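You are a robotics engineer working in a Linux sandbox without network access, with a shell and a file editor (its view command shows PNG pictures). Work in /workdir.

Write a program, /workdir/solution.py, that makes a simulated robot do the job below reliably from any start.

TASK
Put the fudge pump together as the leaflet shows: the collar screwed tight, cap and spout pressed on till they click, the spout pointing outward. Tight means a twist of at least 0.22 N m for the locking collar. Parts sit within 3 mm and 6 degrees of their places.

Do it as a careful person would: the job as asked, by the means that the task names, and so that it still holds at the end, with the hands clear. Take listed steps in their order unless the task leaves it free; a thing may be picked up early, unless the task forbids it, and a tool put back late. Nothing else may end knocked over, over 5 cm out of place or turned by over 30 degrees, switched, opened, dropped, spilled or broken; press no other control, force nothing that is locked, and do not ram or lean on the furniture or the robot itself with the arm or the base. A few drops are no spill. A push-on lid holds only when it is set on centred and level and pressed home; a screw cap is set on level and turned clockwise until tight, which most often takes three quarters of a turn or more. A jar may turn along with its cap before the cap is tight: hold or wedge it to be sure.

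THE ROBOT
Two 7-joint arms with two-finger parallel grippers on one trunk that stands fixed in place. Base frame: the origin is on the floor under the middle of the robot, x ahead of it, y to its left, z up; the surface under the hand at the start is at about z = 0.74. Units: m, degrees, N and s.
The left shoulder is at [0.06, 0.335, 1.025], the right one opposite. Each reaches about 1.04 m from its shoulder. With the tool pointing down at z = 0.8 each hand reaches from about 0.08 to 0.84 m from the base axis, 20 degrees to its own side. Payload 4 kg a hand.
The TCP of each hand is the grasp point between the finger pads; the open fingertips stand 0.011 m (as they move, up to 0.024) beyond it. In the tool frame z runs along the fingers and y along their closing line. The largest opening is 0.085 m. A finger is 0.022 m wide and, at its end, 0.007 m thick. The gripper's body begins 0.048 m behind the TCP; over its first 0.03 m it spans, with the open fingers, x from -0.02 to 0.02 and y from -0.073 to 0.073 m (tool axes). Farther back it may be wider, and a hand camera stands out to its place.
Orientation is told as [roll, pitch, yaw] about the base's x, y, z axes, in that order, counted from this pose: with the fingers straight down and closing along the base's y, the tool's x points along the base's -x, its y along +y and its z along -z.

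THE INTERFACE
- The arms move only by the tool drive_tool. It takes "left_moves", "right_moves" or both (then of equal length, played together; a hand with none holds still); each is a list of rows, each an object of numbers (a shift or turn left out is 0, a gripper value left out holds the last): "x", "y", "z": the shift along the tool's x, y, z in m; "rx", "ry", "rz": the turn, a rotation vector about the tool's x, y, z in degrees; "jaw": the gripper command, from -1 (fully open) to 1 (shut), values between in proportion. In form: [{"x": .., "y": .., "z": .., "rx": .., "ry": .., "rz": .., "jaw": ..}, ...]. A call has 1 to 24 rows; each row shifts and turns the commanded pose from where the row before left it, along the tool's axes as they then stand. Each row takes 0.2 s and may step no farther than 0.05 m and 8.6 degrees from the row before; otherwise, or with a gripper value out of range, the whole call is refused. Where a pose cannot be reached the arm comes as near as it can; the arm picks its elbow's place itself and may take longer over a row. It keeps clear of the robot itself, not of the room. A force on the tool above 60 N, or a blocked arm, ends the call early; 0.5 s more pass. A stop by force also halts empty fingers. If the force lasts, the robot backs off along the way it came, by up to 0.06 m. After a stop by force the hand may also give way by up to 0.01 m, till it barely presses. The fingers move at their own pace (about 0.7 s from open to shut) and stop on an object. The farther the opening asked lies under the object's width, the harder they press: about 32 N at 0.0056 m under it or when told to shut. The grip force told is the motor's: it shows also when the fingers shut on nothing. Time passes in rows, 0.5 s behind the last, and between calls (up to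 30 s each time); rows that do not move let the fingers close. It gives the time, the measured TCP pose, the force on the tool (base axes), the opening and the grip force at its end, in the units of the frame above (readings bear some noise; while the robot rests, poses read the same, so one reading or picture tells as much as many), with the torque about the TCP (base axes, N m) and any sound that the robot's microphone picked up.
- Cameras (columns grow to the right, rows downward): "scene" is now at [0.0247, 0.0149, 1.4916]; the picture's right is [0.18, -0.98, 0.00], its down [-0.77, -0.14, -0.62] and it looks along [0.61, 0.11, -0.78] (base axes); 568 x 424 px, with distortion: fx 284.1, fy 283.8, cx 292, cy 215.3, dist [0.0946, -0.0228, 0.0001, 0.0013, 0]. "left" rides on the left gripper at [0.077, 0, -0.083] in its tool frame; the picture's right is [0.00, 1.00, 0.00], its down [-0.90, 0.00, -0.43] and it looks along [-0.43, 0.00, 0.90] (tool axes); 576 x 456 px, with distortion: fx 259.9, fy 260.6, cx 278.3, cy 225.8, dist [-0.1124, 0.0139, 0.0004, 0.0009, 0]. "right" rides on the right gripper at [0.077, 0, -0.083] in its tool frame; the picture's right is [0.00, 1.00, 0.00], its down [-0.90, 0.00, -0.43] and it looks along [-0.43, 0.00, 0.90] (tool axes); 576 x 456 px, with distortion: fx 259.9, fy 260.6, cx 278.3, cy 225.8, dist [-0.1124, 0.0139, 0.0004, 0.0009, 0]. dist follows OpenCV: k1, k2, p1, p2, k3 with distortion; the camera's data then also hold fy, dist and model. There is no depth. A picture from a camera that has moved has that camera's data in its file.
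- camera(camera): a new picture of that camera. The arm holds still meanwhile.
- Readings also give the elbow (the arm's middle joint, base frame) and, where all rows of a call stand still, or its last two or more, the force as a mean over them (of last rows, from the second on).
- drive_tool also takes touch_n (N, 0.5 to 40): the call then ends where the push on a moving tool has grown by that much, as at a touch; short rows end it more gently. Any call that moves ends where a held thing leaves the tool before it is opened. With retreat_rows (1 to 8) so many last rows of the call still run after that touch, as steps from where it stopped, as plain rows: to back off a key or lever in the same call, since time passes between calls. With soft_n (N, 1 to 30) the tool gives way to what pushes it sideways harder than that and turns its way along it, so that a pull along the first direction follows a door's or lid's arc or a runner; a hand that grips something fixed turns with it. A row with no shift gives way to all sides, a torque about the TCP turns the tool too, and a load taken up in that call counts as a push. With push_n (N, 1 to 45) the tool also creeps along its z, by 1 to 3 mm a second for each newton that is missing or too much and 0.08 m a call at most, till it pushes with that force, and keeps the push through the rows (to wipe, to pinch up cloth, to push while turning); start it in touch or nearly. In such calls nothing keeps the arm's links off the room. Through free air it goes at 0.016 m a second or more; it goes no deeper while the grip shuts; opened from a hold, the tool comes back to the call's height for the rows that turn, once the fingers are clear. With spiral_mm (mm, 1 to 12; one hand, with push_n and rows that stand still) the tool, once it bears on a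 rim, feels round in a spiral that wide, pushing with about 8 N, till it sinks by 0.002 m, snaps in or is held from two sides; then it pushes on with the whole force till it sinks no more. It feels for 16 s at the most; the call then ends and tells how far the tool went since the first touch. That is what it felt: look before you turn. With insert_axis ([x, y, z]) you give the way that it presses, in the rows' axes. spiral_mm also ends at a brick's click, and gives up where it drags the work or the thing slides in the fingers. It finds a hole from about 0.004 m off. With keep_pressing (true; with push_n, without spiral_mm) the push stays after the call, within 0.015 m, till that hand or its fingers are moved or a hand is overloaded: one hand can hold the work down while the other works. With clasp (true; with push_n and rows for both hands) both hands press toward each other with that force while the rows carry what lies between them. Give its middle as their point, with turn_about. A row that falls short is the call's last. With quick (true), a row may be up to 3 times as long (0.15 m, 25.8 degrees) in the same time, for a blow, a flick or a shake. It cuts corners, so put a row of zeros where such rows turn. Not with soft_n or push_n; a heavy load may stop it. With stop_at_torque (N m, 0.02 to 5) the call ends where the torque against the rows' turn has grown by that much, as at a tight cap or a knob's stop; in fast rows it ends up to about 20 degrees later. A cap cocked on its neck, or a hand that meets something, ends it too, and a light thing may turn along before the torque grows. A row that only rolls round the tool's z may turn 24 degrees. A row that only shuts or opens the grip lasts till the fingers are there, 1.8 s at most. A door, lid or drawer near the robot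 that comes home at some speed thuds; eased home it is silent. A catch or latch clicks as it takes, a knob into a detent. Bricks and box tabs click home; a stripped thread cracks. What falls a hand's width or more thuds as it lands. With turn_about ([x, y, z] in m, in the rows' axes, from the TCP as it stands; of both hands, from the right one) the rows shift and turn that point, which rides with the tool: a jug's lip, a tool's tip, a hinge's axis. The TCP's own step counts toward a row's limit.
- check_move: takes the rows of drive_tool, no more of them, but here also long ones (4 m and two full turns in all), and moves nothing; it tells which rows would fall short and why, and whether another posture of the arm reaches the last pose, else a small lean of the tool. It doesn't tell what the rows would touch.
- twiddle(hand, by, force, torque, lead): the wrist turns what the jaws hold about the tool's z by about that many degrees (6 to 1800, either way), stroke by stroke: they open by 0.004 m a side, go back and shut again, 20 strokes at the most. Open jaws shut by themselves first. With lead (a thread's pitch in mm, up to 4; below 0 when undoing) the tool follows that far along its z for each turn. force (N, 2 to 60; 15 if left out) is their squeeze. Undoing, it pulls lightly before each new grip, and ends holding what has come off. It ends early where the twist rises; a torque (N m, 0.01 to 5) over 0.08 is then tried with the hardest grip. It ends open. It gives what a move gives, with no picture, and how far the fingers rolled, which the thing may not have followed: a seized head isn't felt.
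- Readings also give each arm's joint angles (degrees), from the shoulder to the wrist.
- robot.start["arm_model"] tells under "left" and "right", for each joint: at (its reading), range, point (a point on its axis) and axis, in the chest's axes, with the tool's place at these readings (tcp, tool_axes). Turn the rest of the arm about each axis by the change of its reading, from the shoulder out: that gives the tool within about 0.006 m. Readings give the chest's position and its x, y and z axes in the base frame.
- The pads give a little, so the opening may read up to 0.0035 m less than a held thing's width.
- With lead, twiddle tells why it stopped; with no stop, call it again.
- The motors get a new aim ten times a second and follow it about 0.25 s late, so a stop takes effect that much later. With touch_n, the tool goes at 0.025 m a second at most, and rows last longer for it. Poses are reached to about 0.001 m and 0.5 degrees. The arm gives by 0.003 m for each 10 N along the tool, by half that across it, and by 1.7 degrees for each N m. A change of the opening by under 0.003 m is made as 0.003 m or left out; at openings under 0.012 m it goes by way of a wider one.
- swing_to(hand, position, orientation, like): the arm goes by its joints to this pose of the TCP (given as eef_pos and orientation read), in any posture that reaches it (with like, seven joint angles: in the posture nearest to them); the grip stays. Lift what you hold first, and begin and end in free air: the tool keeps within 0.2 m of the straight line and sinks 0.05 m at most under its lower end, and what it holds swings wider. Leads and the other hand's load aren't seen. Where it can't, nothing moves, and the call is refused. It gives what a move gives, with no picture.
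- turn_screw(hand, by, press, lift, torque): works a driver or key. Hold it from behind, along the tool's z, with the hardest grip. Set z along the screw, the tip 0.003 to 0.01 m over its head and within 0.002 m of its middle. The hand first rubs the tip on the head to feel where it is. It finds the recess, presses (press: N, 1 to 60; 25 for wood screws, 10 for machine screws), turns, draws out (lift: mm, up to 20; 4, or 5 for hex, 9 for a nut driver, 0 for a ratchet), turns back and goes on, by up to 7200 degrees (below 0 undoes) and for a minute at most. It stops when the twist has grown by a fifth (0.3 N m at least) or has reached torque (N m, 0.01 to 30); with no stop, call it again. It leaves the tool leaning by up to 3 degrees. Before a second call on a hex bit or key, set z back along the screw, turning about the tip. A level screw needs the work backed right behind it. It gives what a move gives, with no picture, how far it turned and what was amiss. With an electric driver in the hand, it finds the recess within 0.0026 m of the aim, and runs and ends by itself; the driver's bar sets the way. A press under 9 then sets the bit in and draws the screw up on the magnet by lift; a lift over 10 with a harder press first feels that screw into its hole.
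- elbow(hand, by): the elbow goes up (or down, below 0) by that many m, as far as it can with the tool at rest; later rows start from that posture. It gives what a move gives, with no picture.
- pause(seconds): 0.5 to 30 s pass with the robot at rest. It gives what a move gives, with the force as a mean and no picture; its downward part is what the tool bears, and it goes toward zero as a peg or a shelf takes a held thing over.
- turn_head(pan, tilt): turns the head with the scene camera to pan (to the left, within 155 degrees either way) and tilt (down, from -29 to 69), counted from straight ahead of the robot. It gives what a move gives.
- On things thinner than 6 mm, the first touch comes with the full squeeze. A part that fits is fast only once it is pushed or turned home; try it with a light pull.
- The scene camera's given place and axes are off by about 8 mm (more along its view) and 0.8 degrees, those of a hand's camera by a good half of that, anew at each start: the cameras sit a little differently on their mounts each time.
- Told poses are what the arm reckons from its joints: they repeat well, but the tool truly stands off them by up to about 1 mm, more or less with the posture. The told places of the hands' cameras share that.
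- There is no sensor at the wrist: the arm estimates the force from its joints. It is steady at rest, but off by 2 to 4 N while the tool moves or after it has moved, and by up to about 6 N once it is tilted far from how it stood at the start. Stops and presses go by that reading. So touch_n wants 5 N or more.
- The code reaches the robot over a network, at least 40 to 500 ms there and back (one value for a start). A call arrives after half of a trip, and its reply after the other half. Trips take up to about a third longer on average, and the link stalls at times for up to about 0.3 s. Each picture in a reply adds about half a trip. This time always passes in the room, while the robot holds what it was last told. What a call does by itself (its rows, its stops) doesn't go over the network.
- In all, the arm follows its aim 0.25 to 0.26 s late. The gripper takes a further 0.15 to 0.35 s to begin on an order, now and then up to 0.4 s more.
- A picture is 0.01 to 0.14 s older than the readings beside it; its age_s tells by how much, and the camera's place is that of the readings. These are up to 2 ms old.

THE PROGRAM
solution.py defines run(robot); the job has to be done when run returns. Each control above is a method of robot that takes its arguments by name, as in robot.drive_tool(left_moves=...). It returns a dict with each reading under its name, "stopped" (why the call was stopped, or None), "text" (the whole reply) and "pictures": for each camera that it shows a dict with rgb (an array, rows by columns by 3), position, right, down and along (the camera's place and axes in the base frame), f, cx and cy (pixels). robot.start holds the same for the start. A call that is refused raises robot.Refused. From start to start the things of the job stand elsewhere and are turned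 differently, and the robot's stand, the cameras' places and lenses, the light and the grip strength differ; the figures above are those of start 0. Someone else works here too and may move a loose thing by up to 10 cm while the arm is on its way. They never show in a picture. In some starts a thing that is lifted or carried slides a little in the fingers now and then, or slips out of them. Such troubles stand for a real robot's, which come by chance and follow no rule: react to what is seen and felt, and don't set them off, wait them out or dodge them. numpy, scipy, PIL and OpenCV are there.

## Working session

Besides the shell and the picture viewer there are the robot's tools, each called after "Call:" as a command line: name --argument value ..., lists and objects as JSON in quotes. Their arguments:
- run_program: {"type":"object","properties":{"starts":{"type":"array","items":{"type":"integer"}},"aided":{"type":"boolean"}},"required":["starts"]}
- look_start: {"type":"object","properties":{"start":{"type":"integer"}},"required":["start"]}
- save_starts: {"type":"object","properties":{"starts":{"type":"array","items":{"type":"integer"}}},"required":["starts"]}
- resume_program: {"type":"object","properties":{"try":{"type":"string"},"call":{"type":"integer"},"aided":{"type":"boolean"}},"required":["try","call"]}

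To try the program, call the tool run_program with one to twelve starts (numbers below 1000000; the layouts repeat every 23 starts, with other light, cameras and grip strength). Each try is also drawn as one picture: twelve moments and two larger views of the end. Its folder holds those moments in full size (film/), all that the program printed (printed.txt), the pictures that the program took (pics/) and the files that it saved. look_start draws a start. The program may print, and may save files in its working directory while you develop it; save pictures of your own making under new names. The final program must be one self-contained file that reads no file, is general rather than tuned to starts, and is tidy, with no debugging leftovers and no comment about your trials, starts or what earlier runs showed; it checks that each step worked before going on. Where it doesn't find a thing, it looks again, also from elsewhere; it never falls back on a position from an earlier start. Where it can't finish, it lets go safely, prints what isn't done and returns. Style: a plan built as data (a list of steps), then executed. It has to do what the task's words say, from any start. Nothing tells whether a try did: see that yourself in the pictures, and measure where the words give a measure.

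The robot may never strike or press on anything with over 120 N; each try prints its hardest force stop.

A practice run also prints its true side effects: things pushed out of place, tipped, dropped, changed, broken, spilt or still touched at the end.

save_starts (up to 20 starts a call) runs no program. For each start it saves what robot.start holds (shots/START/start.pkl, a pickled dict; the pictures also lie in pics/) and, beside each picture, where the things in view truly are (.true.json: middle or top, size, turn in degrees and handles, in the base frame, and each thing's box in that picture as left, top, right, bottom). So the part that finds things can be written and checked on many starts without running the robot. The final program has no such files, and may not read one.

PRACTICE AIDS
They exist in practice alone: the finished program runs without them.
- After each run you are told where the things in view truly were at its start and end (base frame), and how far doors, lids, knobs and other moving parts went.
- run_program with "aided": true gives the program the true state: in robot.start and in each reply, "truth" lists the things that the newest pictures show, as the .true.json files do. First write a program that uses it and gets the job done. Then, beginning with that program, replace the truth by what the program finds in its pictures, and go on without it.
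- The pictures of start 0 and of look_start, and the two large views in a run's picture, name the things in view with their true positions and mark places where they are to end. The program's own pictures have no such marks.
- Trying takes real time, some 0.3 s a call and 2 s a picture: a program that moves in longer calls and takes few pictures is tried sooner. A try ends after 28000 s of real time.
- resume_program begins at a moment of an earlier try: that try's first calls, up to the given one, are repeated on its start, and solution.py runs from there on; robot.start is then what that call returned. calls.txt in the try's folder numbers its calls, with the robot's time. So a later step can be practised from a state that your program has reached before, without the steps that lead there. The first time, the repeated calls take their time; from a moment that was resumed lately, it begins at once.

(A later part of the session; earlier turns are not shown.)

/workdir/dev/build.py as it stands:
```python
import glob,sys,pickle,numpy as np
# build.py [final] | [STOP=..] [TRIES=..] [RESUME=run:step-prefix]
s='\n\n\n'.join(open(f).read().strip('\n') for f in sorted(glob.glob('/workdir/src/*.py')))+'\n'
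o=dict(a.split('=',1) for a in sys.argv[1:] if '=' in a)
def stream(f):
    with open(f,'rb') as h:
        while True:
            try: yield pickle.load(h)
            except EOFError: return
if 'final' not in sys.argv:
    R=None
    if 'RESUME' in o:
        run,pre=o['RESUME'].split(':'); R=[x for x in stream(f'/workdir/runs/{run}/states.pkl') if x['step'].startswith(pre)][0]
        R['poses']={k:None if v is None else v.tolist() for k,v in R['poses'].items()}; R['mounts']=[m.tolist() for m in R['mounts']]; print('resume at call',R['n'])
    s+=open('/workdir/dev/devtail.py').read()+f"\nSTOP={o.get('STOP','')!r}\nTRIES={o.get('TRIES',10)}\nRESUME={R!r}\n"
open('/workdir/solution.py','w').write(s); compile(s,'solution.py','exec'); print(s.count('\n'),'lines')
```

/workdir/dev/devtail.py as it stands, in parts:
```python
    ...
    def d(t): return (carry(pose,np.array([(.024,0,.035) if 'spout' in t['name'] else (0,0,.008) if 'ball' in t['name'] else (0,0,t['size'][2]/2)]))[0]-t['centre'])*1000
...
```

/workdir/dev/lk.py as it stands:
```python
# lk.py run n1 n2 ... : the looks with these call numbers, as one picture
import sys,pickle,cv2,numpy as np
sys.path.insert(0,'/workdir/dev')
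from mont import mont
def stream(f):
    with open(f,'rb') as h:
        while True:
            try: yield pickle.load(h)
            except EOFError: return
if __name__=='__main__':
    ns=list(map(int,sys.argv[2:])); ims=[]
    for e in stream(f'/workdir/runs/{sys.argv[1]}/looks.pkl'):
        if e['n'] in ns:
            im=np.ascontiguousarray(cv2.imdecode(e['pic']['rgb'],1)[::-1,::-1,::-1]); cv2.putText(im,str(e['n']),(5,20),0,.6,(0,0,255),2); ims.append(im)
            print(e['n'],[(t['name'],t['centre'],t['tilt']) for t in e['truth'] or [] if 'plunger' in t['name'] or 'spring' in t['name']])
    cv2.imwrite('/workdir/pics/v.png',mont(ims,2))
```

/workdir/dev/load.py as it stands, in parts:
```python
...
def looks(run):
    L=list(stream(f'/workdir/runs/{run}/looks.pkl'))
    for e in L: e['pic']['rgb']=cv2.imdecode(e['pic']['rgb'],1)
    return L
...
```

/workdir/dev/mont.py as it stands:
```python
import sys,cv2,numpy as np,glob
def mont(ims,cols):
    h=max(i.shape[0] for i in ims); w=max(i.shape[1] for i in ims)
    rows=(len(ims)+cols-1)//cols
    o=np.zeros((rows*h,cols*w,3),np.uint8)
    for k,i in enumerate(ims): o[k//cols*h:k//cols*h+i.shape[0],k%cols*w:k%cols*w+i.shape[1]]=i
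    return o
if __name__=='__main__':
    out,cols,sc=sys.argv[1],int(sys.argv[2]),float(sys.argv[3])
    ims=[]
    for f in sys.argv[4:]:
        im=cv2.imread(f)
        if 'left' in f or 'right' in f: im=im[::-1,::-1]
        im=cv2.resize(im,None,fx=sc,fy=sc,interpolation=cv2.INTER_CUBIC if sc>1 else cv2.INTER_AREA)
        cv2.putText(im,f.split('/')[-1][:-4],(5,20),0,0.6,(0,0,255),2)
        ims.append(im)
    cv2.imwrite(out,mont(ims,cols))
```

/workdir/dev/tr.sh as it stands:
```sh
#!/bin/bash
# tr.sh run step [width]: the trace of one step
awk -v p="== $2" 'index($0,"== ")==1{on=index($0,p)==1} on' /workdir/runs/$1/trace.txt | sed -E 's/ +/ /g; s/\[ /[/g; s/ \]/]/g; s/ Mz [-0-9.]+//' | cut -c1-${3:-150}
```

```bash
cd /workdir && for r in 3004 3005 3008; do echo "--$r"; dev/tr.sh 032_start$r "press the spout" 150 | grep -B9 -A3 -m1 "left the tool" | grep -v picture; done; python - <<'E'
import glob,re,collections
C=collections.Counter(); G=collections.Counter(); per=collections.Counter()
for f in sorted(glob.glob('/workdir/runs/02[1-9]_*/trace.txt')+glob.glob('/workdir/runs/03*/trace.txt')):
    cur=None
    for l in open(f):
        m=re.match(r' picking (.*) aside=\w+ \w+ cost .* w ([\d.]+)',l)
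        if m: cur=(m[1].split()[-1],m[2])
        if re.search(r'drive 1 jaw',l) and cur and abs(float(re.search(r' w ([\d.]+)',l)[1])-float(cur[1]))<3: G[cur]+=1
        if 'SETBACK' in l and('left the tool' in l or 'slipped' in l): C[cur]+=1; per[f.split('/')[-2]]+=1
for k in G: print(k,C[k],G[k])
print(per)
E
```

```text
--3004
 935 t1468 r swing [712.5 -242.8 910.7] F [1. 1.3 2.1] w 41.3 [-2 58 0 42 -21 84 -35]
 936 t1470 r swing [771.9 -234.3 823.6] F [-0.9 1.4 1.] w 41.3 [-2 77 0 14 -22 91 -39]
 refit spout err [1.1 -1.4 0.9] tilt 98.3/101 yaw -0.1 
 940 t1474 r drive 2 {'touch_n': 10} [771.5 -223.7 796.8] F [-1.7 3.2 2.2] w 41.3 
 942 t1476 r drive 1 {'touch_n': 10} [770.7 -224.3 796.1] F [-1.2 1. 1.9] w 41.3 
 944 t1479 r drive 6 {'touch_n': 8} [769.8 -213.8 772.9] F [-1.1 1.5 1.3] w 41.3 
 946 t1481 r drive 1 jaw [770. -214.1 773.] F [-1.1 1.5 1.3] w 28.0 
 948 t1484 r drive 4 [769.8 -214.1 803.3] F [-1.3 2.5 -0.2] w 28.0 
 950 t1487 r swing [711.7 -223.8 925.8] F [-2.2 1.3 2.2] w 0.0 stopped (right): the held thing left the tool thud, thud [-1 57 -1 40 -21 86 -38]
 SETBACK the arm was stopped on its way: stopped (right): the held thing left the tool
 952 t1491 r swing [694.6 -216.5 907.3] F [-1.4 1.1 2.] w 0.0 [10 42 0 73 0 50 0]
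 953 t1492 r swing [695.2 -216.5 894.9] F [-1.8 2. 1.6] w 0.0 [10 43 0 74 0 49 0]
--3005
 refit spout err [0.2 0.4 1.6] tilt 98.1/101 yaw -0.6 
 992 t1469 r drive 2 {'touch_n': 10} [593.2 -42. 796.6] F [0.9 0.4 2.2] w 40.5 
 994 t1472 r drive 6 {'touch_n': 8} [600.5 -48.7 773.] F [-0.2 -0.4 -0.8] w 40.5 
 996 t1474 r drive 1 [601.3 -47.5 773.3] F [-0.4 0.4 -1.] w 40.5 
 998 t1476 r drive 1 jaw [601.2 -47.6 772.4] F [-0.9 0.6 -0.9] w 28.1 
 1000 t1479 r drive 4 [601.1 -47.5 802.9] F [1.1 0.5 0.3] w 28.1 
 1002 t1482 r swing [600.8 -47.5 1016.5] F [0.2 0.7 -1.7] w 28.1 [37 40 -2 58 24 79 53]
 1003 t1484 r swing [554.2 -43.6 939.3] F [0.1 0.1 0.] w 28.1 [26 45 -3 60 -2 81 70]
 1004 t1486 r swing [543.9 -17.6 927.3] F [-0.6 -1.2 0.] w 28.1 [15 49 -4 62 -28 82 87]
 1005 t1488 r swing [587.3 -7.3 960.3] F [-1.1 -1.1 0.4] w 0.0 stopped (right): the held thing left the tool thud [6 54 -4 62 -50 84 102]
 SETBACK the arm was stopped on its way: stopped (right): the held thing left the tool
 1007 t1492 r swing [562.1 -42.5 913.6] F [0. 0.5 0.3] w 0.0 [16 42 0 75 -28 65 57]
 1008 t1496 r swing [574.1 -82.4 937.5] F [-0.5 0.5 -0.8] w 0.0 [24 31 -1 88 -3 47 10]
--3008
 887 t1395 r drive 1 jaw [629.7 -453. 1009.9] F [0.6 1.7 -2.8] w 40.8 
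 889 t1402 r swing [668.3 -438.9 905.1] F [0.4 1.4 -1.6] w 40.8 [-3 41 -2 76 23 54 109]
 890 t1404 r swing [668.3 -439.1 817.1] F [0.4 0.9 -0.4] w 40.8 [-2 48 0 81 26 43 104]
 refit spout err [-0.8 -0.8 -0.] tilt 101.4/101 yaw 0.7 
 894 t1408 r drive 2 {'touch_n': 10} [672.7 -448.9 790.2] F [-2.1 3.1 1.7] w 40.8 
 896 t1412 r drive 6 {'touch_n': 8} [676.4 -455.9 765.6] F [-1.4 0.9 -0.4] w 40.8 
 898 t1414 r drive 1 jaw [676.6 -455.6 766.1] F [-1.7 1.1 -0.2] w 28.9 
 900 t1417 r drive 4 [676.4 -455.5 796.2] F [-0.2 2. -3.3] w 28.9 
 902 t1420 r swing [689.6 -461.1 880.5] F [-0.4 0.6 3.2] w 0.0 stopped (right): the held thing left the tool [-4 45 -1 73 23 51 110]
 SETBACK the arm was stopped on its way: stopped (right): the held thing left the tool
 904 t1422 r swing [687.1 -460.6 907.7] F [0.1 2.2 -1.7] w 0.0 [-5 44 -2 71 22 56 112]
 905 t1428 r swing [625.8 -526.5 906.5] F [0.5 2.1 -0.3] w 0.0 [-19 36 2 84 -4 45 11]
('ball', '15.8') 0 111
('spring', '33.1') 2 66
('plunger', '11.5') 3 63
('cover', '14.8') 0 52
('collar', '39.2') 1 519
('ring', '25.7') 4 102
('cap', '37.1') 1 50
('spout', '28.8') 4 58
('collar', '53.2') 0 3
('spout', '11.9') 1 5
Counter({'030_start2996': 3, '030_start3001': 2, '032_start3004': 2, '032_start3005': 2, '021_start39': 1, '021_start42': 1, '028_start1030': 1, '029_start1031': 1, '030_start4': 1, '032_start2994': 1, '032_start3008': 1})
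```

```bash
cd /workdir && python dev/build.py final && python dev/lint.py; python dev/build.py
```

```text
1822 lines
unused def run
undefined set()
long []
1917 lines
```

Call:
run_program --starts '[3011,3013,3014,3015,3016,3017,3018,3019,3020,3021,3022,3024]' --aided true

```text
start 3011: the program ran to its end; ended at 2750 s after 1548 calls; force stops 0; side effects: fp spout on the floor; picture: runs/033_start3011/film.png
truly, at the start (base frame, m): large valve ball middle [0.635, -0.094, 0.757], turned 155.0 degrees; pump spring middle [0.408, 0.293, 0.765], turned 51.0 degrees; pump plunger middle [0.55, 0.133, 0.799], turned 115.0 degrees; pump cover middle [0.725, 0.546, 0.761], turned -140.0 degrees; portion ring middle [0.755, -0.154, 0.747], turned -36.0 degrees; portion ring middle [0.62, 0.05, 0.755], turned 1.0 degrees; small valve ball middle [0.633, 0.09, 0.747], turned 100.0 degrees; locking collar middle [0.48, -0.234, 0.757], turned -156.0 degrees; plunger cap middle [0.848, -0.066, 0.757], turned -99.0 degrees; pump spout middle [0.734, -0.042, 0.755], turned 79.0 degrees; pump body middle [0.65, 0.188, 0.798], turned -90.0 degrees; large drying board middle [0.677, 0.439, 0.751], turned -87.0 degrees; small drying board middle [0.628, -0.05, 0.772], turned -90.0 degrees
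truly, at the end (base frame, m): pump cover middle [0.654, 0.193, 0.849], turned -90.0 degrees; portion ring middle [0.654, 0.2, 0.885], turned -119.0 degrees; portion ring middle [0.654, 0.2, 0.899], turned -78.0 degrees; locking collar middle [0.654, 0.2, 0.861], turned -178.0 degrees; plunger cap middle [0.654, 0.201, 0.932], turned -141.0 degrees; pump spout middle [0.588, 0.198, 0.011], turned 9.0 degrees; large drying board middle [0.677, 0.439, 0.751], turned -87.0 degrees
press the spout on, pointing outward: the arm was stopped on its way: stopped (right): the held thing left the tool
press the spout on, pointing outward: the spout is not to be seen
press the spout on, pointing outward: the spout is not to be seen
press the spout on, pointing outward: the spout is not to be seen
press the spout on, pointing outward: the spout is not to be seen
press the spout on, pointing outward: the spout is not to be seen
press the spout on, pointing outward: the spout is not to be seen
press the spout on, pointing outward: the spout is not to be seen
press the spout on, pointing outward: the spout is not to be seen
press the spout on, pointing outward: the spout is not to be seen
Not done: press the spout on, pointing outward

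start 3013: the program ran to its end; ended at 1740 s after 1094 calls; force stops 0; side effects: none; picture: runs/033_start3013/film.png
truly, at the start (base frame, m): large valve ball middle [0.769, -0.34, 0.749], turned -157.0 degrees; pump spring middle [0.778, 0.07, 0.765], turned -88.0 degrees; pump plunger middle [0.555, 0.042, 0.799], turned 102.0 degrees; pump cover middle [0.551, 0.448, 0.76], turned 18.0 degrees; portion ring middle [0.509, -0.173, 0.747], turned 51.0 degrees; portion ring middle [0.579, -0.16, 0.755], turned 176.0 degrees; small valve ball middle [0.756, -0.17, 0.747], turned -149.0 degrees; locking collar middle [0.771, -0.016, 0.757], turned -35.0 degrees; plunger cap middle [0.63, -0.08, 0.764], turned -57.0 degrees; pump spout middle [0.761, -0.219, 0.751], turned 149.0 degrees; pump body middle [0.65, 0.088, 0.798], turned -90.0 degrees; large drying board middle [0.599, 0.349, 0.751], turned -107.0 degrees; small drying board middle [0.65, -0.145, 0.772], turned -90.0 degrees; fudge pump leaflet middle [0.928, 0.106, 0.873], turned -89.0 degrees
truly, at the end (base frame, m): pump cover middle [0.653, 0.094, 0.849], turned -90.0 degrees; portion ring middle [0.653, 0.101, 0.899], turned 96.0 degrees; portion ring middle [0.653, 0.1, 0.885], turned -84.0 degrees; locking collar middle [0.653, 0.1, 0.861], turned -31.0 degrees; plunger cap middle [0.652, 0.1, 0.932], turned 13.0 degrees; pump spout middle [0.652, 0.03, 0.879], turned -90.0 degrees; large drying board middle [0.599, 0.349, 0.751], turned -107.0 degrees
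The pump is put together.

start 3014: the program ran to its end; ended at 1701 s after 1073 calls; force stops 0; side effects: none; picture: runs/033_start3014/film.png
truly, at the start (base frame, m): large valve ball middle [0.598, -0.004, 0.749], turned -172.0 degrees; pump spring middle [0.779, -0.032, 0.765], turned -163.0 degrees; pump plunger middle [0.535, 0.259, 0.799], turned 71.0 degrees; pump cover middle [0.651, 0.436, 0.765], turned 161.0 degrees; portion ring middle [0.79, 0.049, 0.747], turned 40.0 degrees; portion ring middle [0.532, 0.154, 0.747], turned -98.0 degrees; small valve ball middle [0.503, -0.018, 0.747], turned -33.0 degrees; locking collar middle [0.781, -0.238, 0.757], turned -122.0 degrees; plunger cap middle [0.626, -0.175, 0.764], turned 12.0 degrees; pump spout middle [0.52, -0.084, 0.751], turned -13.0 degrees; small drying board middle [0.65, -0.145, 0.772], turned -90.0 degrees; pump body middle [0.65, 0.088, 0.798], turned -90.0 degrees
truly, at the end (base frame, m): pump cover middle [0.652, 0.094, 0.849], turned -91.0 degrees; portion ring middle [0.653, 0.1, 0.899], turned 32.0 degrees; portion ring middle [0.653, 0.1, 0.885], turned 164.0 degrees; locking collar middle [0.653, 0.1, 0.861], turned -45.0 degrees; plunger cap middle [0.653, 0.1, 0.932], turned 22.0 degrees; pump spout middle [0.652, 0.03, 0.879], turned -90.0 degrees; large drying board middle [0.675, 0.365, 0.751], turned -87.0 degrees
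put the plunger in: the arm was stopped on its way: stopped (left): the held thing left the tool
The pump is put together.

start 3015: the program ran to its end; ended at 1716 s after 1114 calls; force stops 1, the hardest at 60 N; side effects: none; picture: runs/033_start3015/film.png
truly, at the start (base frame, m): large valve ball middle [0.704, -0.198, 0.757], turned 36.0 degrees; pump spring middle [0.485, 0.072, 0.765], turned -61.0 degrees; pump plunger middle [0.758, 0.138, 0.799], turned 176.0 degrees; pump cover middle [0.626, 0.395, 0.764], turned -116.0 degrees; portion ring middle [0.788, 0.01, 0.747], turned 33.0 degrees; portion ring middle [0.706, -0.249, 0.755], turned 35.0 degrees; small valve ball middle [0.659, 0.124, 0.747], turned -76.0 degrees; locking collar middle [0.525, -0.113, 0.757], turned 176.0 degrees; plunger cap middle [0.488, -0.185, 0.757], turned -177.0 degrees; pump spout middle [0.664, -0.115, 0.761], turned 106.0 degrees; small drying board middle [0.678, -0.187, 0.772], turned -81.0 degrees; pump body middle [0.65, 0.038, 0.798], turned -90.0 degrees
truly, at the end (base frame, m): pump cover middle [0.653, 0.052, 0.849], turned -98.0 degrees; portion ring middle [0.655, 0.058, 0.899], turned 11.0 degrees; portion ring middle [0.655, 0.058, 0.885], turned 94.0 degrees; locking collar middle [0.654, 0.058, 0.861], turned 74.0 degrees; plunger cap middle [0.655, 0.058, 0.932], turned -52.0 degrees; pump spout middle [0.644, -0.012, 0.879], turned -98.0 degrees; large drying board middle [0.681, 0.331, 0.751], turned -74.0 degrees
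drop the other valve ball in: the fingers met something on the way to the second ball
The pump is put together.

start 3016: the program ran to its end; ended at 1736 s after 1189 calls; force stops 0; side effects: none; picture: runs/033_start3016/film.png
truly, at the start (base frame, m): large valve ball middle [0.645, -0.209, 0.757], turned -80.0 degrees; pump spring middle [0.444, 0.216, 0.765], turned 106.0 degrees; pump plunger middle [0.485, 0.069, 0.799], turned 144.0 degrees; pump cover middle [0.764, 0.302, 0.761], turned 94.0 degrees; portion ring middle [0.614, -0.387, 0.747], turned 85.0 degrees; portion ring middle [0.499, -0.289, 0.747], turned 75.0 degrees; small valve ball middle [0.763, -0.151, 0.747], turned 2.0 degrees; locking collar middle [0.402, -0.076, 0.757], turned -73.0 degrees; plunger cap middle [0.749, 0.048, 0.757], turned 23.0 degrees; pump spout middle [0.51, -0.082, 0.751], turned -150.0 degrees; small drying board middle [0.65, -0.245, 0.772], turned -90.0 degrees; pump body middle [0.65, -0.012, 0.798], turned -90.0 degrees
truly, at the end (base frame, m): pump cover middle [0.656, 0.002, 0.849], turned -99.0 degrees; portion ring middle [0.657, 0.008, 0.885], turned 1.0 degrees; portion ring middle [0.657, 0.008, 0.899], turned 89.0 degrees; locking collar middle [0.657, 0.008, 0.861], turned -32.0 degrees; plunger cap middle [0.657, 0.007, 0.932], turned 20.0 degrees; pump spout middle [0.646, -0.061, 0.879], turned -99.0 degrees
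put the cover on: the fingers did not shut on the cover as they should
The pump is put together.

start 3017: the program ran to its end; ended at 1904 s after 1135 calls; force stops 0; side effects: none; picture: runs/033_start3017/film.png
truly, at the start (base frame, m): large valve ball middle [0.476, -0.07, 0.749], turned -161.0 degrees; pump spring middle [0.537, 0.135, 0.756], turned 164.0 degrees; pump plunger middle [0.47, 0.259, 0.807], turned -121.0 degrees; pump cover middle [0.572, 0.446, 0.758], turned 115.0 degrees; portion ring middle [0.519, 0.046, 0.747], turned 64.0 degrees; portion ring middle [0.447, 0.018, 0.747], turned 86.0 degrees; small valve ball middle [0.709, -0.239, 0.755], turned 106.0 degrees; locking collar middle [0.797, -0.181, 0.757], turned 16.0 degrees; plunger cap middle [0.754, -0.033, 0.757], turned 30.0 degrees; pump spout middle [0.755, -0.31, 0.756], turned -160.0 degrees; large drying board middle [0.565, 0.303, 0.751], turned -105.0 degrees; pump body middle [0.65, 0.038, 0.798], turned -90.0 degrees; small drying board middle [0.65, -0.195, 0.772], turned -90.0 degrees
truly, at the end (base frame, m): pump cover middle [0.654, 0.045, 0.849], turned -91.0 degrees; portion ring middle [0.654, 0.051, 0.885], turned 44.0 degrees; portion ring middle [0.654, 0.051, 0.899], turned 101.0 degrees; locking collar middle [0.654, 0.051, 0.861], turned 102.0 degrees; plunger cap middle [0.653, 0.051, 0.932], turned -20.0 degrees; pump spout middle [0.652, -0.019, 0.879], turned -91.0 degrees; large drying board middle [0.565, 0.303, 0.751], turned -105.0 degrees
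put the cover on: the arm was stopped on its way: stopped (left): the held thing left the tool
put the second ring on: the second ring is not where it was
The pump is put together.

start 3018: the program ran to its end; ended at 1670 s after 1056 calls; force stops 0; side effects: none; picture: runs/033_start3018/film.png
truly, at the start (base frame, m): large valve ball middle [0.713, -0.294, 0.749], turned 3.0 degrees; pump spring middle [0.55, 0.364, 0.765], turned -72.0 degrees; pump plunger middle [0.61, 0.309, 0.807], turned -160.0 degrees; pump cover middle [0.727, 0.421, 0.763], turned 167.0 degrees; portion ring middle [0.865, -0.189, 0.747], turned 141.0 degrees; portion ring middle [0.768, -0.184, 0.747], turned -147.0 degrees; small valve ball middle [0.678, -0.269, 0.747], turned -32.0 degrees; locking collar middle [0.783, 0.021, 0.757], turned -10.0 degrees; plunger cap middle [0.559, -0.301, 0.757], turned 58.0 degrees; pump spout middle [0.506, -0.214, 0.751], turned -175.0 degrees; small drying board middle [0.65, -0.145, 0.772], turned -90.0 degrees; pump body middle [0.65, 0.088, 0.798], turned -90.0 degrees
truly, at the end (base frame, m): pump cover middle [0.653, 0.094, 0.849], turned -90.0 degrees; portion ring middle [0.653, 0.1, 0.899], turned 165.0 degrees; portion ring middle [0.653, 0.1, 0.885], turned 145.0 degrees; locking collar middle [0.653, 0.1, 0.861], turned -35.0 degrees; plunger cap middle [0.653, 0.1, 0.932], turned 134.0 degrees; pump spout middle [0.653, 0.03, 0.879], turned -90.0 degrees
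The pump is put together.

start 3019: the program ran to its end; ended at 1932 s after 1121 calls; force stops 0; side effects: none; picture: runs/033_start3019/film.png
truly, at the start (base frame, m): large valve ball middle [0.652, -0.291, 0.757], turned 115.0 degrees; pump spring middle [0.828, 0.132, 0.765], turned 79.0 degrees; pump plunger middle [0.604, 0.015, 0.799], turned 25.0 degrees; pump cover middle [0.607, 0.347, 0.758], turned 104.0 degrees; portion ring middle [0.613, -0.132, 0.752], turned -112.0 degrees; portion ring middle [0.559, -0.104, 0.747], turned -167.0 degrees; small valve ball middle [0.657, -0.244, 0.755], turned 23.0 degrees; locking collar middle [0.851, -0.194, 0.757], turned 5.0 degrees; plunger cap middle [0.608, -0.343, 0.757], turned -87.0 degrees; pump spout middle [0.705, -0.261, 0.759], turned -55.0 degrees; pump body middle [0.7, 0.038, 0.798], turned -90.0 degrees; small drying board middle [0.7, -0.195, 0.772], turned -90.0 degrees; large drying board middle [0.712, 0.313, 0.751], turned -82.0 degrees
truly, at the end (base frame, m): pump cover middle [0.701, 0.044, 0.849], turned -90.0 degrees; portion ring middle [0.701, 0.05, 0.899], turned 160.0 degrees; portion ring middle [0.701, 0.05, 0.885], turned -173.0 degrees; locking collar middle [0.701, 0.049, 0.861], turned 10.0 degrees; plunger cap middle [0.702, 0.05, 0.932], turned -76.0 degrees; pump spout middle [0.7, -0.02, 0.879], turned -91.0 degrees
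The pump is put together.

start 3020: the program ran to its end; ended at 1875 s after 1151 calls; force stops 0; side effects: none; picture: runs/033_start3020/film.png
truly, at the start (base frame, m): large valve ball middle [0.577, 0.116, 0.749], turned -134.0 degrees; pump spring middle [0.595, 0.05, 0.765], turned -42.0 degrees; pump plunger middle [0.569, 0.29, 0.799], turned -130.0 degrees; pump cover middle [0.784, 0.397, 0.762], turned -89.0 degrees; portion ring middle [0.548, -0.11, 0.747], turned -110.0 degrees; portion ring middle [0.572, -0.062, 0.747], turned -19.0 degrees; small valve ball middle [0.742, -0.167, 0.755], turned -116.0 degrees; locking collar middle [0.802, -0.028, 0.761], turned -150.0 degrees; plunger cap middle [0.586, -0.243, 0.757], turned -52.0 degrees; pump spout middle [0.783, -0.28, 0.755], turned -83.0 degrees; pump body middle [0.7, 0.088, 0.798], turned -90.0 degrees
truly, at the end (base frame, m): pump cover middle [0.701, 0.096, 0.849], turned -91.0 degrees; portion ring middle [0.702, 0.101, 0.899], turned -76.0 degrees; portion ring middle [0.701, 0.102, 0.885], turned -8.0 degrees; locking collar middle [0.702, 0.101, 0.861], turned 137.0 degrees; plunger cap middle [0.701, 0.101, 0.932], turned 6.0 degrees; pump spout middle [0.701, 0.031, 0.879], turned -90.0 degrees
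put the plunger in: the arm was stopped on its way: stopped (left): the held thing left the tool
screw the collar on tight: the arm was stopped on its way: stopped (right): the held thing left the tool
The pump is put together.

start 3021: the program ran to its end; ended at 1590 s after 1089 calls; force stops 0; side effects: none; picture: runs/033_start3021/film.png
truly, at the start (base frame, m): large valve ball middle [0.555, 0.078, 0.749], turned -144.0 degrees; pump spring middle [0.501, 0.028, 0.765], turned -72.0 degrees; pump plunger middle [0.415, 0.228, 0.752], turned -105.0 degrees; pump cover middle [0.614, 0.289, 0.765], turned 72.0 degrees; portion ring middle [0.497, -0.06, 0.747], turned 144.0 degrees; portion ring middle [0.549, -0.041, 0.747], turned 162.0 degrees; small valve ball middle [0.598, 0.077, 0.747], turned 149.0 degrees; locking collar middle [0.767, -0.065, 0.757], turned 121.0 degrees; plunger cap middle [0.539, -0.429, 0.757], turned 178.0 degrees; pump spout middle [0.75, -0.332, 0.754], turned -75.0 degrees; small drying board middle [0.65, -0.245, 0.772], turned -90.0 degrees; pump body middle [0.65, -0.012, 0.798], turned -90.0 degrees; large drying board middle [0.602, 0.26, 0.751], turned -111.0 degrees
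truly, at the end (base frame, m): pump plunger middle [0.652, 0.0, 0.871], turned 138.0 degrees; pump cover middle [0.653, -0.006, 0.849], turned -91.0 degrees; portion ring middle [0.653, 0.001, 0.899], turned 158.0 degrees; portion ring middle [0.653, 0.001, 0.885], turned 89.0 degrees; small valve ball middle [0.652, -0.046, 0.841], turned 72.0 degrees; locking collar middle [0.653, 0.0, 0.861], turned 89.0 degrees; plunger cap middle [0.652, 0.0, 0.932], turned 140.0 degrees; pump spout middle [0.652, -0.07, 0.879], turned -92.0 degrees; large drying board middle [0.602, 0.26, 0.751], turned -111.0 degrees
put the spring in: the spring is not where it was
The pump is put together.

start 3022: the program ran to its end; ended at 1565 s after 1076 calls; force stops 0; side effects: none; picture: runs/033_start3022/film.png
truly, at the start (base frame, m): large valve ball middle [0.721, 0.034, 0.749], turned -164.0 degrees; pump spring middle [0.527, 0.268, 0.765], turned -34.0 degrees; pump plunger middle [0.719, 0.289, 0.807], turned 39.0 degrees; pump cover middle [0.694, 0.47, 0.765], turned -1.0 degrees; portion ring middle [0.508, -0.092, 0.755], turned 21.0 degrees; portion ring middle [0.51, 0.119, 0.747], turned 153.0 degrees; small valve ball middle [0.546, 0.172, 0.747], turned -151.0 degrees; locking collar middle [0.581, -0.3, 0.757], turned 64.0 degrees; plunger cap middle [0.513, 0.001, 0.764], turned -82.0 degrees; pump spout middle [0.62, -0.156, 0.754], turned 120.0 degrees; small drying board middle [0.526, -0.07, 0.772], turned -80.0 degrees; pump body middle [0.65, 0.138, 0.798], turned -90.0 degrees; large drying board middle [0.692, 0.395, 0.751], turned -86.0 degrees
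truly, at the end (base frame, m): pump cover middle [0.652, 0.144, 0.849], turned -91.0 degrees; portion ring middle [0.652, 0.151, 0.899], turned 72.0 degrees; locking collar middle [0.652, 0.15, 0.861], turned 161.0 degrees; plunger cap middle [0.652, 0.151, 0.932], turned -65.0 degrees; pump spout middle [0.651, 0.08, 0.879], turned -91.0 degrees; large drying board middle [0.692, 0.395, 0.751], turned -86.0 degrees
put the spring in: the spring is not where it was
The pump is put together.

start 3024: the program ran to its end; ended at 1617 s after 1099 calls; force stops 0; side effects: none; picture: runs/033_start3024/film.png
truly, at the start (base frame, m): large valve ball middle [0.429, -0.433, 0.749], turned -11.0 degrees; pump spring middle [0.451, 0.124, 0.765], turned -126.0 degrees; pump plunger middle [0.76, 0.167, 0.799], turned -172.0 degrees; pump cover middle [0.731, 0.277, 0.759], turned 0.0 degrees; portion ring middle [0.816, -0.366, 0.747], turned 15.0 degrees; portion ring middle [0.526, -0.423, 0.747], turned -80.0 degrees; small valve ball middle [0.755, -0.294, 0.747], turned 165.0 degrees; locking collar middle [0.453, -0.179, 0.757], turned 103.0 degrees; plunger cap middle [0.429, -0.257, 0.757], turned -80.0 degrees; pump spout middle [0.647, -0.337, 0.759], turned 149.0 degrees; small drying board middle [0.662, -0.257, 0.772], turned -87.0 degrees; pump body middle [0.65, -0.062, 0.798], turned -90.0 degrees; large drying board middle [0.645, 0.184, 0.751], turned -91.0 degrees
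truly, at the end (base frame, m): pump cover middle [0.651, -0.05, 0.849], turned -88.0 degrees; portion ring middle [0.651, -0.044, 0.885], turned -65.0 degrees; portion ring middle [0.652, -0.044, 0.899], turned -148.0 degrees; locking collar middle [0.651, -0.044, 0.861], turned 141.0 degrees; plunger cap middle [0.651, -0.045, 0.932], turned 25.0 degrees; pump spout middle [0.652, -0.114, 0.879], turned -89.0 degrees
press the cap on: the cap has slipped out of the fingers
press the cap on: the arm was stopped on its way: stopped (left): the held thing left the tool
The pump is put together.
```

```bash
cd /workdir && dev/tr.sh 033_start3011 "press the spout" 170 | grep -B22 -A12 -m1 "left the tool" | grep -v picture; echo; dev/tr.sh 033_start3015 "drop the other" 190 | grep -B14 -A30 -m1 "SETBACK" | grep -v picture
```

```text
 977 t1758 l swing [423.5 98.2 894.7] F [0.3 -1. -0.7] w 85.1 [33 19 -1 118 7 28 -17]
 981 t1764 l swing [479.4 226.6 894.5] F [0. 0.2 -1.1] w 85.1 [11 19 -1 117 -6 29 16]
 985 t1769 l swing [414.7 178.2 1010.5] F [1.1 0.2 -1.6] w 85.1 [21 3 -2 112 0 49 0]
 searched spout 3v 0.04 score 0.39 err [4.3 -0.4 -0.2] tilt 100.1/101 yaw -0.8 0.4s
 searched spout 3v 0.28 score 0.39 err [4.3 -0.4 -0.2] tilt 100.1/101 yaw -0.8 0.9s
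 refit spout err [5.5 0.5 -0.6] tilt 100.7/101 yaw -1.9 
 picking spout aside=False right cost 2.8 swivel 0 w 11.9 lean 90 bearing 89 2.3s
 989 t1778 r drive 1 jaw [360.2 -469.6 1019.8] F [-0.6 0.6 0.] w 23.5 
 991 t1782 l swing [418.2 338. 1014.4] F [-0.2 -0.9 -1.5] w 85.1 [6 1 10 114 -3 54 17]
 992 t1784 l swing [359.8 468.4 1020.2] F [0.3 -0.2 -1.8] w 85.1 [-30 -1 0 114 -6 59 33]
 994 t1789 r swing [538.8 -220.4 1001.7] F [-0.3 -4.6 1.8] w 23.5 [14 27 2 79 0 74 32]
 995 t1792 r swing [431.5 148.5 906.2] F [-1.2 -2.9 1.5] w 23.5 [54 55 -2 46 8 89 32]
 996 t1794 r swing [468.7 195.8 822.1] F [-1.3 -2.5 1.4] w 23.5 [54 72 -2 23 8 94 33]
 refit spout err [5.4 0.4 -0.5] tilt 100.8/101 yaw -1.9 
 1000 t1800 r drive 2 {'touch_n': 10} [468.8 189.4 792.5] F [-0.1 -0.2 -0.3] w 23.5 
 1002 t1803 r drive 5 {'touch_n': 8} [469. 185.2 767.6] F [-0.9 -0.7 1.2] w 23.5 
 1004 t1806 r drive 1 jaw [468.7 185.5 767.9] F [-0.8 -0.5 1.] w 12.1 
 1006 t1809 r drive 4 [468.8 185.1 798.4] F [-1.3 -0.3 0.] w 12.1 
 1008 t1813 r swing [432.3 137.7 987.6] F [1. -0.6 1.7] w 0.0 stopped (right): the held thing left the tool thud [54 51 -3 38 8 99 34]
 SETBACK the arm was stopped on its way: stopped (right): the held thing left the tool
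 1009 t1814 r pause [432.3 137.8 987.1] F [0.9 -0.6 1.6] w 0.0 thud, thud 
 1010 t1817 r swing [536. -223.9 1037.] F [1. 0.8 0.2] w 0.0 [12 25 -2 76 2 79 33]
 1011 t1820 r swing [359.9 -470. 1020.3] F [-0.2 -1.7 -0.9] w 0.0 [-24 -1 5 114 -6 59 32]
 1013 t1824 l swing [441.4 313.9 958.] F [-1.1 -0.4 -0.6] w 85.1 [-1 8 -1 117 -3 43 16]
 1014 t1827 l swing [420.6 114.9 894.1] F [0.3 -0.4 0.2] w 85.1 [29 18 -2 120 1 28 -1]
 1018 t1832 l swing [423.1 196.4 1010.3] F [0. -1.1 -1.] w 85.1 [16 4 -2 112 -4 50 16]
 1022 t1838 l swing [384. 55.5 1010.2] F [0.6 0.5 -0.1] w 85.1 [39 8 -4 106 5 51 -14]
 searched spout 3v 0.04 score 0.00 None 0.0s

 126 t211 l swing [609.3 142.6 1010.5] F [-0.3 -1.2 -1.5] w 85.2 [19 28 1 78 0 59 1]
 searched second ball 3v 0.04 score 1.40 err [-0.9 0.5 0.8] tilt 0.0/0 0.4s
 searched second ball 3v 0.28 score 1.40 err [-0.9 0.5 0.8] tilt 0.0/0 0.4s
 refit second ball err [0.6 0.9 0.7] tilt 0.0/0 
 picking second ball aside=False left cost 0.0 swivel 0 w 15.8 lean 0 bearing 109 1.3s
 130 t218 l drive 1 jaw [609.2 142.4 1010.2] F [-0.3 -1.1 -1.5] w 27.6 
 132 t226 l swing [659.7 124.4 904.3] F [-0.2 -0.5 0.4] w 27.6 [20 51 3 53 -2 76 -127]
 133 t228 l swing [659.6 125.1 820.] F [1. -0.7 -0.1] w 27.6 [20 56 3 59 -3 65 -127]
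 refit second ball err [-1.6 0. 0.7] tilt 0.0/0 
 137 t232 l drive 2 {'touch_n': 10} [656.5 123.7 790.3] F [-0.8 -0.4 -0.3] w 27.6 
 139 t234 l drive 1 {'touch_n': 10} [657.6 124. 790.] F [-1.4 -1.9 -0.2] w 27.6 
 141 t237 l drive 5 {'touch_n': 8} [658.3 124.1 772.2] F [0.8 -0.4 -2.3] w 27.6 stopped in row 5 (left): TOUCH 
 SETBACK the fingers met something on the way to the second ball
 144 t240 l drive 1 jaw [658.1 124.2 772.5] F [0.1 0.1 0.4] w 27.6 
 146 t243 l drive 5 [657.8 124. 817.4] F [1.3 -1.3 -2.1] w 27.6 
 148 t246 l swing [658.2 124. 905.4] F [-0.9 -0.2 -1.9] w 27.6 [20 51 3 53 -2 76 -127]
 149 t253 l swing [583.9 76.1 907.] F [-1.2 -0.4 -0.7] w 27.6 [26 34 -2 88 4 43 -10]
 150 t254 l swing [584.2 75.7 895.1] F [1. -0.5 -0.8] w 27.6 [26 35 -2 89 4 41 -10]
 152 t257 l drive 1 jaw [583.7 76. 894.8] F [-1.1 0. -1.6] w 84.8 
 156 t261 l swing [668.2 194.2 894.8] F [0. -1.8 -1.3] w 84.8 [11 40 -1 80 -2 46 9]
 160 t265 l swing [607.3 142.1 1010.3] F [-2. 0.6 -1.9] w 84.8 [19 28 0 79 0 58 1]
 searched second ball 3v 0.04 score 1.36 err [-0.3 0.4 0.8] tilt 0.0/0 0.3s
 searched second ball 3v 0.28 score 1.36 err [-0.3 0.4 0.8] tilt 0.0/0 0.3s
 refit second ball err [1.2 0.7 0.8] tilt 0.0/0 
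 picking second ball aside=False left cost 0.3 swivel 0 w 15.8 lean -0 bearing 119 1.2s
 164 t272 l drive 1 jaw [607.5 142.1 1009.7] F [-2.1 0.1 -1.7] w 28.0 
 166 t281 l swing [660.2 125.3 904.6] F [1.2 -0.9 -1.7] w 28.0 [19 51 2 52 -2 77 -137]
 167 t282 l swing [660.4 124.6 820.2] F [0.3 -2.1 -1.6] w 28.0 [20 56 2 58 -2 66 -136]
 refit second ball err [0.5 1. 0.7] tilt 0.0/0 
 171 t287 l drive 2 {'touch_n': 10} [658.9 125.3 789.4] F [-0.1 0.4 0.4] w 28.0 
 173 t289 l drive 1 {'touch_n': 10} [660.2 125.5 790.8] F [-0.2 -0.6 -0.4] w 28.0 
 175 t291 l drive 1 {'touch_n': 10} [658.9 124.5 790.3] F [-0.6 -0.4 0.7] w 28.0 
 177 t293 l drive 1 {'touch_n': 10} [660.1 125.4 790.4] F [-0.1 0.9 -0.7] w 28.0 
 179 t296 l drive 5 {'touch_n': 8} [659.5 124.7 764.9] F [-0.9 -1.4 0.3] w 28.0 
 181 t298 l drive 1 jaw [659.4 124.9 765.3] F [-1. -1.6 0.3] w 14.0 
 183 t301 l drive 4 [659.2 124.1 795.1] F [-0.1 -0.2 -3.3] w 14.0 
 185 t304 l swing [658.4 124. 907.7] F [0.3 -1.6 -2.3] w 14.0 [20 51 3 52 -2 77 -137]
 186 t314 l swing [639.5 48.1 908.3] F [-0.7 0.5 -1.1] w 14.0 [26 53 -1 48 1 79 50]
 187 t315 l swing [639.6 48.2 893.8] F [-0.9 -1.6 0.1] w 14.0 [26 54 -1 50 1 77 50]
```

```bash
cd /workdir && grep -n -i "force" runs/033_start3015/trace.txt | cut -c1-220; grep -n "stopped" runs/033_start3015/trace.txt | grep -v "TOUCH\|TORQUE" | cut -c1-220; grep -o "(-[0-9.]*, 0.798)" runs/033_start3015/trace.txt | uniq -c | tr '\n' ' '; grep -o "(-[0-9.]*, 0.798)" runs/033_start3016/trace.txt | uniq -c| tr '\n' ' '; echo;  dev/tr.sh 033_start3016 "put the cover" 190 | grep -B12 -A3 -m1 "SETBACK" | grep -v picture
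```

```text
408:  563 t876 l drive 5  {'push_n': 30, 'T': [(105.0, 0.865), (-91.0, 0.798)]} [650.3  51.1 889.7] F [-3.3 -1.6 -0.7] Mz -0.06 w 38.8 stopped in row 5 (left): the force on the tool passed its limit at 60 N (the readings
408:  563 t876 l drive 5  {'push_n': 30, 'T': [(105.0, 0.865), (-91.0, 0.798)]} [650.3  51.1 889.7] F [-3.3 -1.6 -0.7] Mz -0.06 w 38.8 stopped in row 5 (left): the force on the tool passed its limit at 60 N (the readings
      6 (-90.0, 0.798)       6 (-91.0, 0.798)       4 (-92.0, 0.798)       2 (-94.0, 0.798)       5 (-98.0, 0.798)       8 (-90.0, 0.798)       4 (-91.0, 0.798)       2 (-93.0, 0.798)       2 (-95.0, 0.798)       2 (-96.0, 0.798)       1 (-99.0, 0.798)       3 (-98.0, 0.798)       1 (-99.0, 0.798) 
 searched cover 3v 0.04 score 0.77 err [1.9 -0.7 0.5] tilt 0.0/0 yaw -0.2 0.8s
 searched cover 3v 0.28 score 0.77 err [1.9 -0.7 0.5] tilt 0.0/0 yaw -0.2 1.9s
 refit cover err [1.7 -0.7 0.5] tilt 0.0/0 yaw -0.2 
 picking cover aside=False left cost 1.3 swivel 0 w 14.8 lean -0 bearing -40 0.9s
 374 t575 l drive 1 jaw [390. 41.8 1009.7] F [1.7 0.4 -0.3] w 26.7 
 376 t578 l swing [440.3 94.1 903.9] F [1.4 0.6 0.5] w 26.7 [32 27 0 99 0 54 8]
 377 t579 l swing [439.7 93.4 823.2] F [0.6 0.7 0.4] w 26.7 [32 35 0 104 0 41 8]
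 refit cover err [1.5 -0.7 0.6] tilt 0.0/0 yaw -0.2 
 381 t584 l drive 2 {'touch_n': 10} [439.5 93.9 792.9] F [1.8 0.2 0.7] w 26.7 
 383 t586 l drive 5 {'touch_n': 8} [439.9 93.7 767.9] F [2.8 0.1 1.1] w 26.7 
 385 t589 l drive 1 jaw [440. 93.6 768.4] F [2.8 -0.3 1.] w 0.0 
 SETBACK the fingers did not shut on the cover as they should
 388 t592 l drive 1 jaw [440. 93.6 768.4] F [2.7 0. 0.9] w 12.0 
 390 t595 l drive 5 [440.4 93.5 813.9] F [1.1 0. -1.8] w 12.0 
 392 t598 l swing [440.1 94.1 906.] F [1.6 -0.3 -0.1] w 12.0 [31 27 -1 99 1 54 8]
```

```bash
cd /workdir && python - <<'E'
import sys; sys.path.insert(0,'dev')
from lk import *
for e in stream('runs/033_start3011/looks.pkl'):
    if 'spout' in e['step'] and e['n']<1060: print(e['n'],[(t['centre'],t['tilt']) for t in e['truth'] or [] if 'spout' in t['name']])
E
dev/tr.sh 033_start3011 "make room" 170 | grep -v "picture\| swing" | tail -32
```

```text
931 [([0.734, -0.042, 0.755], 110)]
935 [([0.734, -0.042, 0.755], 110)]
940 [([0.734, -0.042, 0.755], 110)]
949 [([0.734, -0.042, 0.755], 110)]
963 [([0.439, 0.132, 0.79], 104)]
980 [([0.439, 0.181, 0.751], 101)]
984 [([0.439, 0.181, 0.751], 101)]
988 [([0.439, 0.181, 0.751], 101)]
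999 [([0.439, 0.181, 0.751], 101)]
1017 [([0.588, 0.198, 0.011], 101)]
1021 [([0.588, 0.198, 0.011], 101)]
1025 [([0.588, 0.198, 0.011], 101)]
1029 [([0.588, 0.198, 0.011], 101)]
1033 [([0.588, 0.198, 0.011], 101)]
1037 [([0.588, 0.198, 0.011], 101)]
1042 [([0.588, 0.198, 0.011], 101)]
1046 [([0.588, 0.198, 0.011], 101)]
1050 [([0.588, 0.198, 0.011], 101)]
1059 [([0.588, 0.198, 0.011], 101)]
== make room round the pump 309
 picking second ring aside=True right cost 1.4 swivel 0 w 25.7 lean 35 bearing 122 5.0s
```

```bash
cd /workdir && dev/tr.sh 033_start3015 "screw the" 230 | grep -v " swing\|picture" | sed -E "s/np.float64//g; s/'push_n': 30, //; s/'stop_at_torque': 0.28/ST/; s/, 0.798//; s/'T': //" | cut -c1-150 | sed -n '20,90p'
```

```text
 above -0.6 
 above -0.6 
 486 t756 r drive 1 jaw [647.2 44.5 895.6] F [2.1 0.7 -1.6] w 51.2 
 488 t759 r drive 5 [632.3 24.4 933.4] F [1.1 -0.2 -2.] w 51.2 
 490 t762 l drive 1 jaw [360.1 469.4 1019.7] F [-0.3 1.2 -1.2] w 63.2 
 501 t780 l drive 2 [650. 49.1 892.9] F [0.8 1.1 -1.2] w 63.2 
 503 t782 l drive 1 [650.9 49.9 894.2] F [-1.8 -0.4 -2.1] w 63.2 
 505 t784 l drive 1 [650. 50.7 893.1] F [-1.2 -3. -0.8] w 63.2 
 507 t788 l drive 1 jaw [649.6 50.1 893.7] F [-0.9 -0.3 -2.6] w 39.6 
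 509 t790 l drive 5 {[(98.0, 0.867), (-90.0)]} [650.3 49.8 891.6] F [-10.9 4.7 28.1] w 39.6 
 510 t796 l drive 24 {ST, [(-20.0, 0.866), (-90.0)]} [650.2 49.5 890.8] F [-10.5 4.2 29.9] w 39.6 
 wind False idle -0.17 
 511 t797 l drive 1 [650.3 49.5 890.8] F [-3.5 0.6 7.3] w 39.6 
 513 t799 l drive 1 [650.4 49.5 890.9] F [-2.2 0. 2.6] w 39.2 
 515 t801 l drive 1 [650.4 49.6 890.9] F [0. -1.6 -0.7] w 39.2 
 above 0.0 
 517 t804 l drive 1 jaw [650.1 50.4 891.6] F [1.2 -1.4 -0.5] w 63.6 
 521 t811 l drive 20 [652.2 51.1 893.3] F [-0.8 -0.5 -0.6] w 63.6 
 523 t813 l drive 1 [650.7 51.7 893.5] F [0.7 -0.9 -1.4] w 63.6 
 525 t815 l drive 1 [651.4 50.6 892.] F [-0.2 -0.3 0.] w 63.6 
 527 t818 l drive 1 jaw [650.7 49.8 892.8] F [-0.2 -3. -1.] w 39.2 
 529 t821 l drive 5 {[(-16.0, 0.866), (-90.0)]} [651.5 49.2 891.2] F [-8.8 2. 26.6] w 38.8 
 530 t827 l drive 24 {ST, [(-135.0, 0.866), (-90.0)]} [649.6 49.1 890.5] F [-7.1 -2.5 28.8] w 38.8 
 wind False idle -0.14 
 531 t828 l drive 1 [649.6 49.1 890.6] F [-4.8 -2.8 8.5] w 38.8 
 533 t830 l drive 1 [649.7 49.1 890.6] F [-2.4 -4. 0.3] w 38.8 
 535 t833 l drive 1 jaw [649.6 49.2 890.5] F [-0.8 -0.1 -2.5] w 62.8 
 539 t840 l drive 20 [651. 54. 889.6] F [-0.1 -0.5 0.6] w 62.8 
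 541 t842 l drive 1 [651.5 51.2 893.2] F [-0.4 1.5 -2.2] w 62.8 
 543 t845 l drive 1 jaw [650.8 50.1 892.9] F [-0.7 -3. -0.8] w 38.8 
 545 t848 l drive 5 {[(-135.0, 0.866), (-90.0)]} [651.5 49.3 890.8] F [-9.5 2.5 26.8] w 38.4 
 546 t853 l drive 24 {ST, [(105.0, 0.865), (-90.0)]} [649.9 49.4 889.7] F [-8.6 -3.3 29.5] w 38.4 
 wind False idle -0.15 
 547 t854 l drive 1 [650. 49.4 889.8] F [-3.4 -5.5 8.3] w 38.4 
 549 t856 l drive 1 [649.6 50.5 889.6] F [-1.4 -6.3 -1.2] w 38.4 
 551 t859 l drive 1 jaw [649.5 50.5 889.6] F [-0.8 -1.9 -1.] w 64.0 
 555 t866 l drive 20 [651.9 57.2 889.2] F [-1.6 -0.7 -3.2] w 64.0 
 557 t868 l drive 1 [650.6 52.3 892.7] F [0.1 0.9 -2.] w 64.0 
 559 t870 l drive 1 [650.8 52.4 891.5] F [0.3 0. -2.1] w 64.0 
 561 t873 l drive 1 jaw [649.8 51.3 891.6] F [-3. -1.2 -1.8] w 38.8 
 563 t876 l drive 5 {[(105.0, 0.865), (-91.0)]} [650.3 51.1 889.7] F [-3.3 -1.6 -0.7] w 38.8 stopped in row 5 (left): the force on the tool passed its
 564 t882 l drive 24 {ST, [(-15.0, 0.864), (-91.0)]} [650.5 51. 888.8] F [-11.1 -0.3 32.6] w 38.8 
 wind False idle -0.15 
 565 t882 l drive 1 [650.5 51. 888.9] F [-3.7 -3.5 5.2] w 38.8 
 567 t884 l drive 1 [650.5 51. 888.9] F [-2.9 -4.1 0.6] w 38.8 
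 569 t887 l drive 1 jaw [650.5 51.1 888.8] F [0. -0.6 -1.3] w 62.8 
 573 t894 l drive 20 [652.7 54.4 891.8] F [-0.2 0. -2.] w 62.8 
 575 t896 l drive 1 [651.4 51.8 890.7] F [-1.5 -2.4 -1.4] w 62.8 
 577 t900 l drive 1 jaw [651. 50.9 890.8] F [0. -3. -1.5] w 38.8 
 579 t902 l drive 5 {[(-16.0, 0.864), (-91.0)]} [651.3 50.7 889.1] F [-8.5 0.9 25.9] w 38.4 
 580 t909 l drive 24 {ST, [(-136.0, 0.864), (-91.0)]} [650.4 50.5 888.3] F [-10.2 -0.9 30.5] w 38.4 
 wind False idle -0.15 
 581 t910 l drive 1 [650.5 50.5 888.4] F [-3.5 -4.8 6.7] w 38.4 
 583 t912 l drive 1 [650.5 50.6 888.4] F [-1.5 -5.9 1.1] w 38.4 
 585 t914 l drive 1 jaw [650.5 50.6 888.3] F [0.5 -2.5 0.2] w 64.0 
 589 t922 l drive 20 [653.4 54.4 889.9] F [-1.6 -1. -0.8] w 64.0 
 591 t924 l drive 1 [651.5 51.8 889.9] F [1. -0.3 -1.6] w 64.0 
 593 t926 l drive 1 [652.4 51.1 890.8] F [0.7 0.2 -2.8] w 64.0 
 595 t929 l drive 1 jaw [651.8 50.7 890.7] F [-2.7 0. -0.5] w 38.8 
 597 t932 l drive 5 {[(-137.0, 0.864), (-91.0)]} [652.5 50. 888.3] F [-8.5 0.8 25.4] w 38.4 
 598 t939 l drive 24 {ST, [(103.0, 0.863), (-91.0)]} [649.6 50. 887.6] F [-10.1 -0.8 29.7] w 38.4 
 wind False idle -0.14 
 599 t940 l drive 1 [649.9 50.2 887.7] F [-6.6 -3.9 7.8] w 38.4 
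 601 t942 l drive 1 [649.9 50.5 887.7] F [-3.5 -5.4 0.2] w 38.4 
 603 t946 l drive 1 jaw [649.6 50.6 887.4] F [0.3 -1.7 -3.1] w 64.0 
 607 t953 l drive 20 [653.4 55.2 888.7] F [-0.3 0.5 -1.6] w 64.0 
 609 t955 l drive 1 [652.6 51.8 889.7] F [0. -0.7 -1.6] w 64.0 
 611 t958 l drive 1 jaw [652.1 51.1 890.] F [-0.1 -1.4 -1.4] w 38.8 
 613 t960 l drive 5 {[(101.0, 0.863), (-92.0)]} [652.8 50.5 887.7] F [-8.5 0.2 27.5] w 38.4 
 614 t966 l drive 24 {ST, [(-18.0, 0.862), (-92.0)]} [650. 50.7 886.9] F [-9.1 -0.8 28.9] w 38.4 
 wind False idle -0.14 
```

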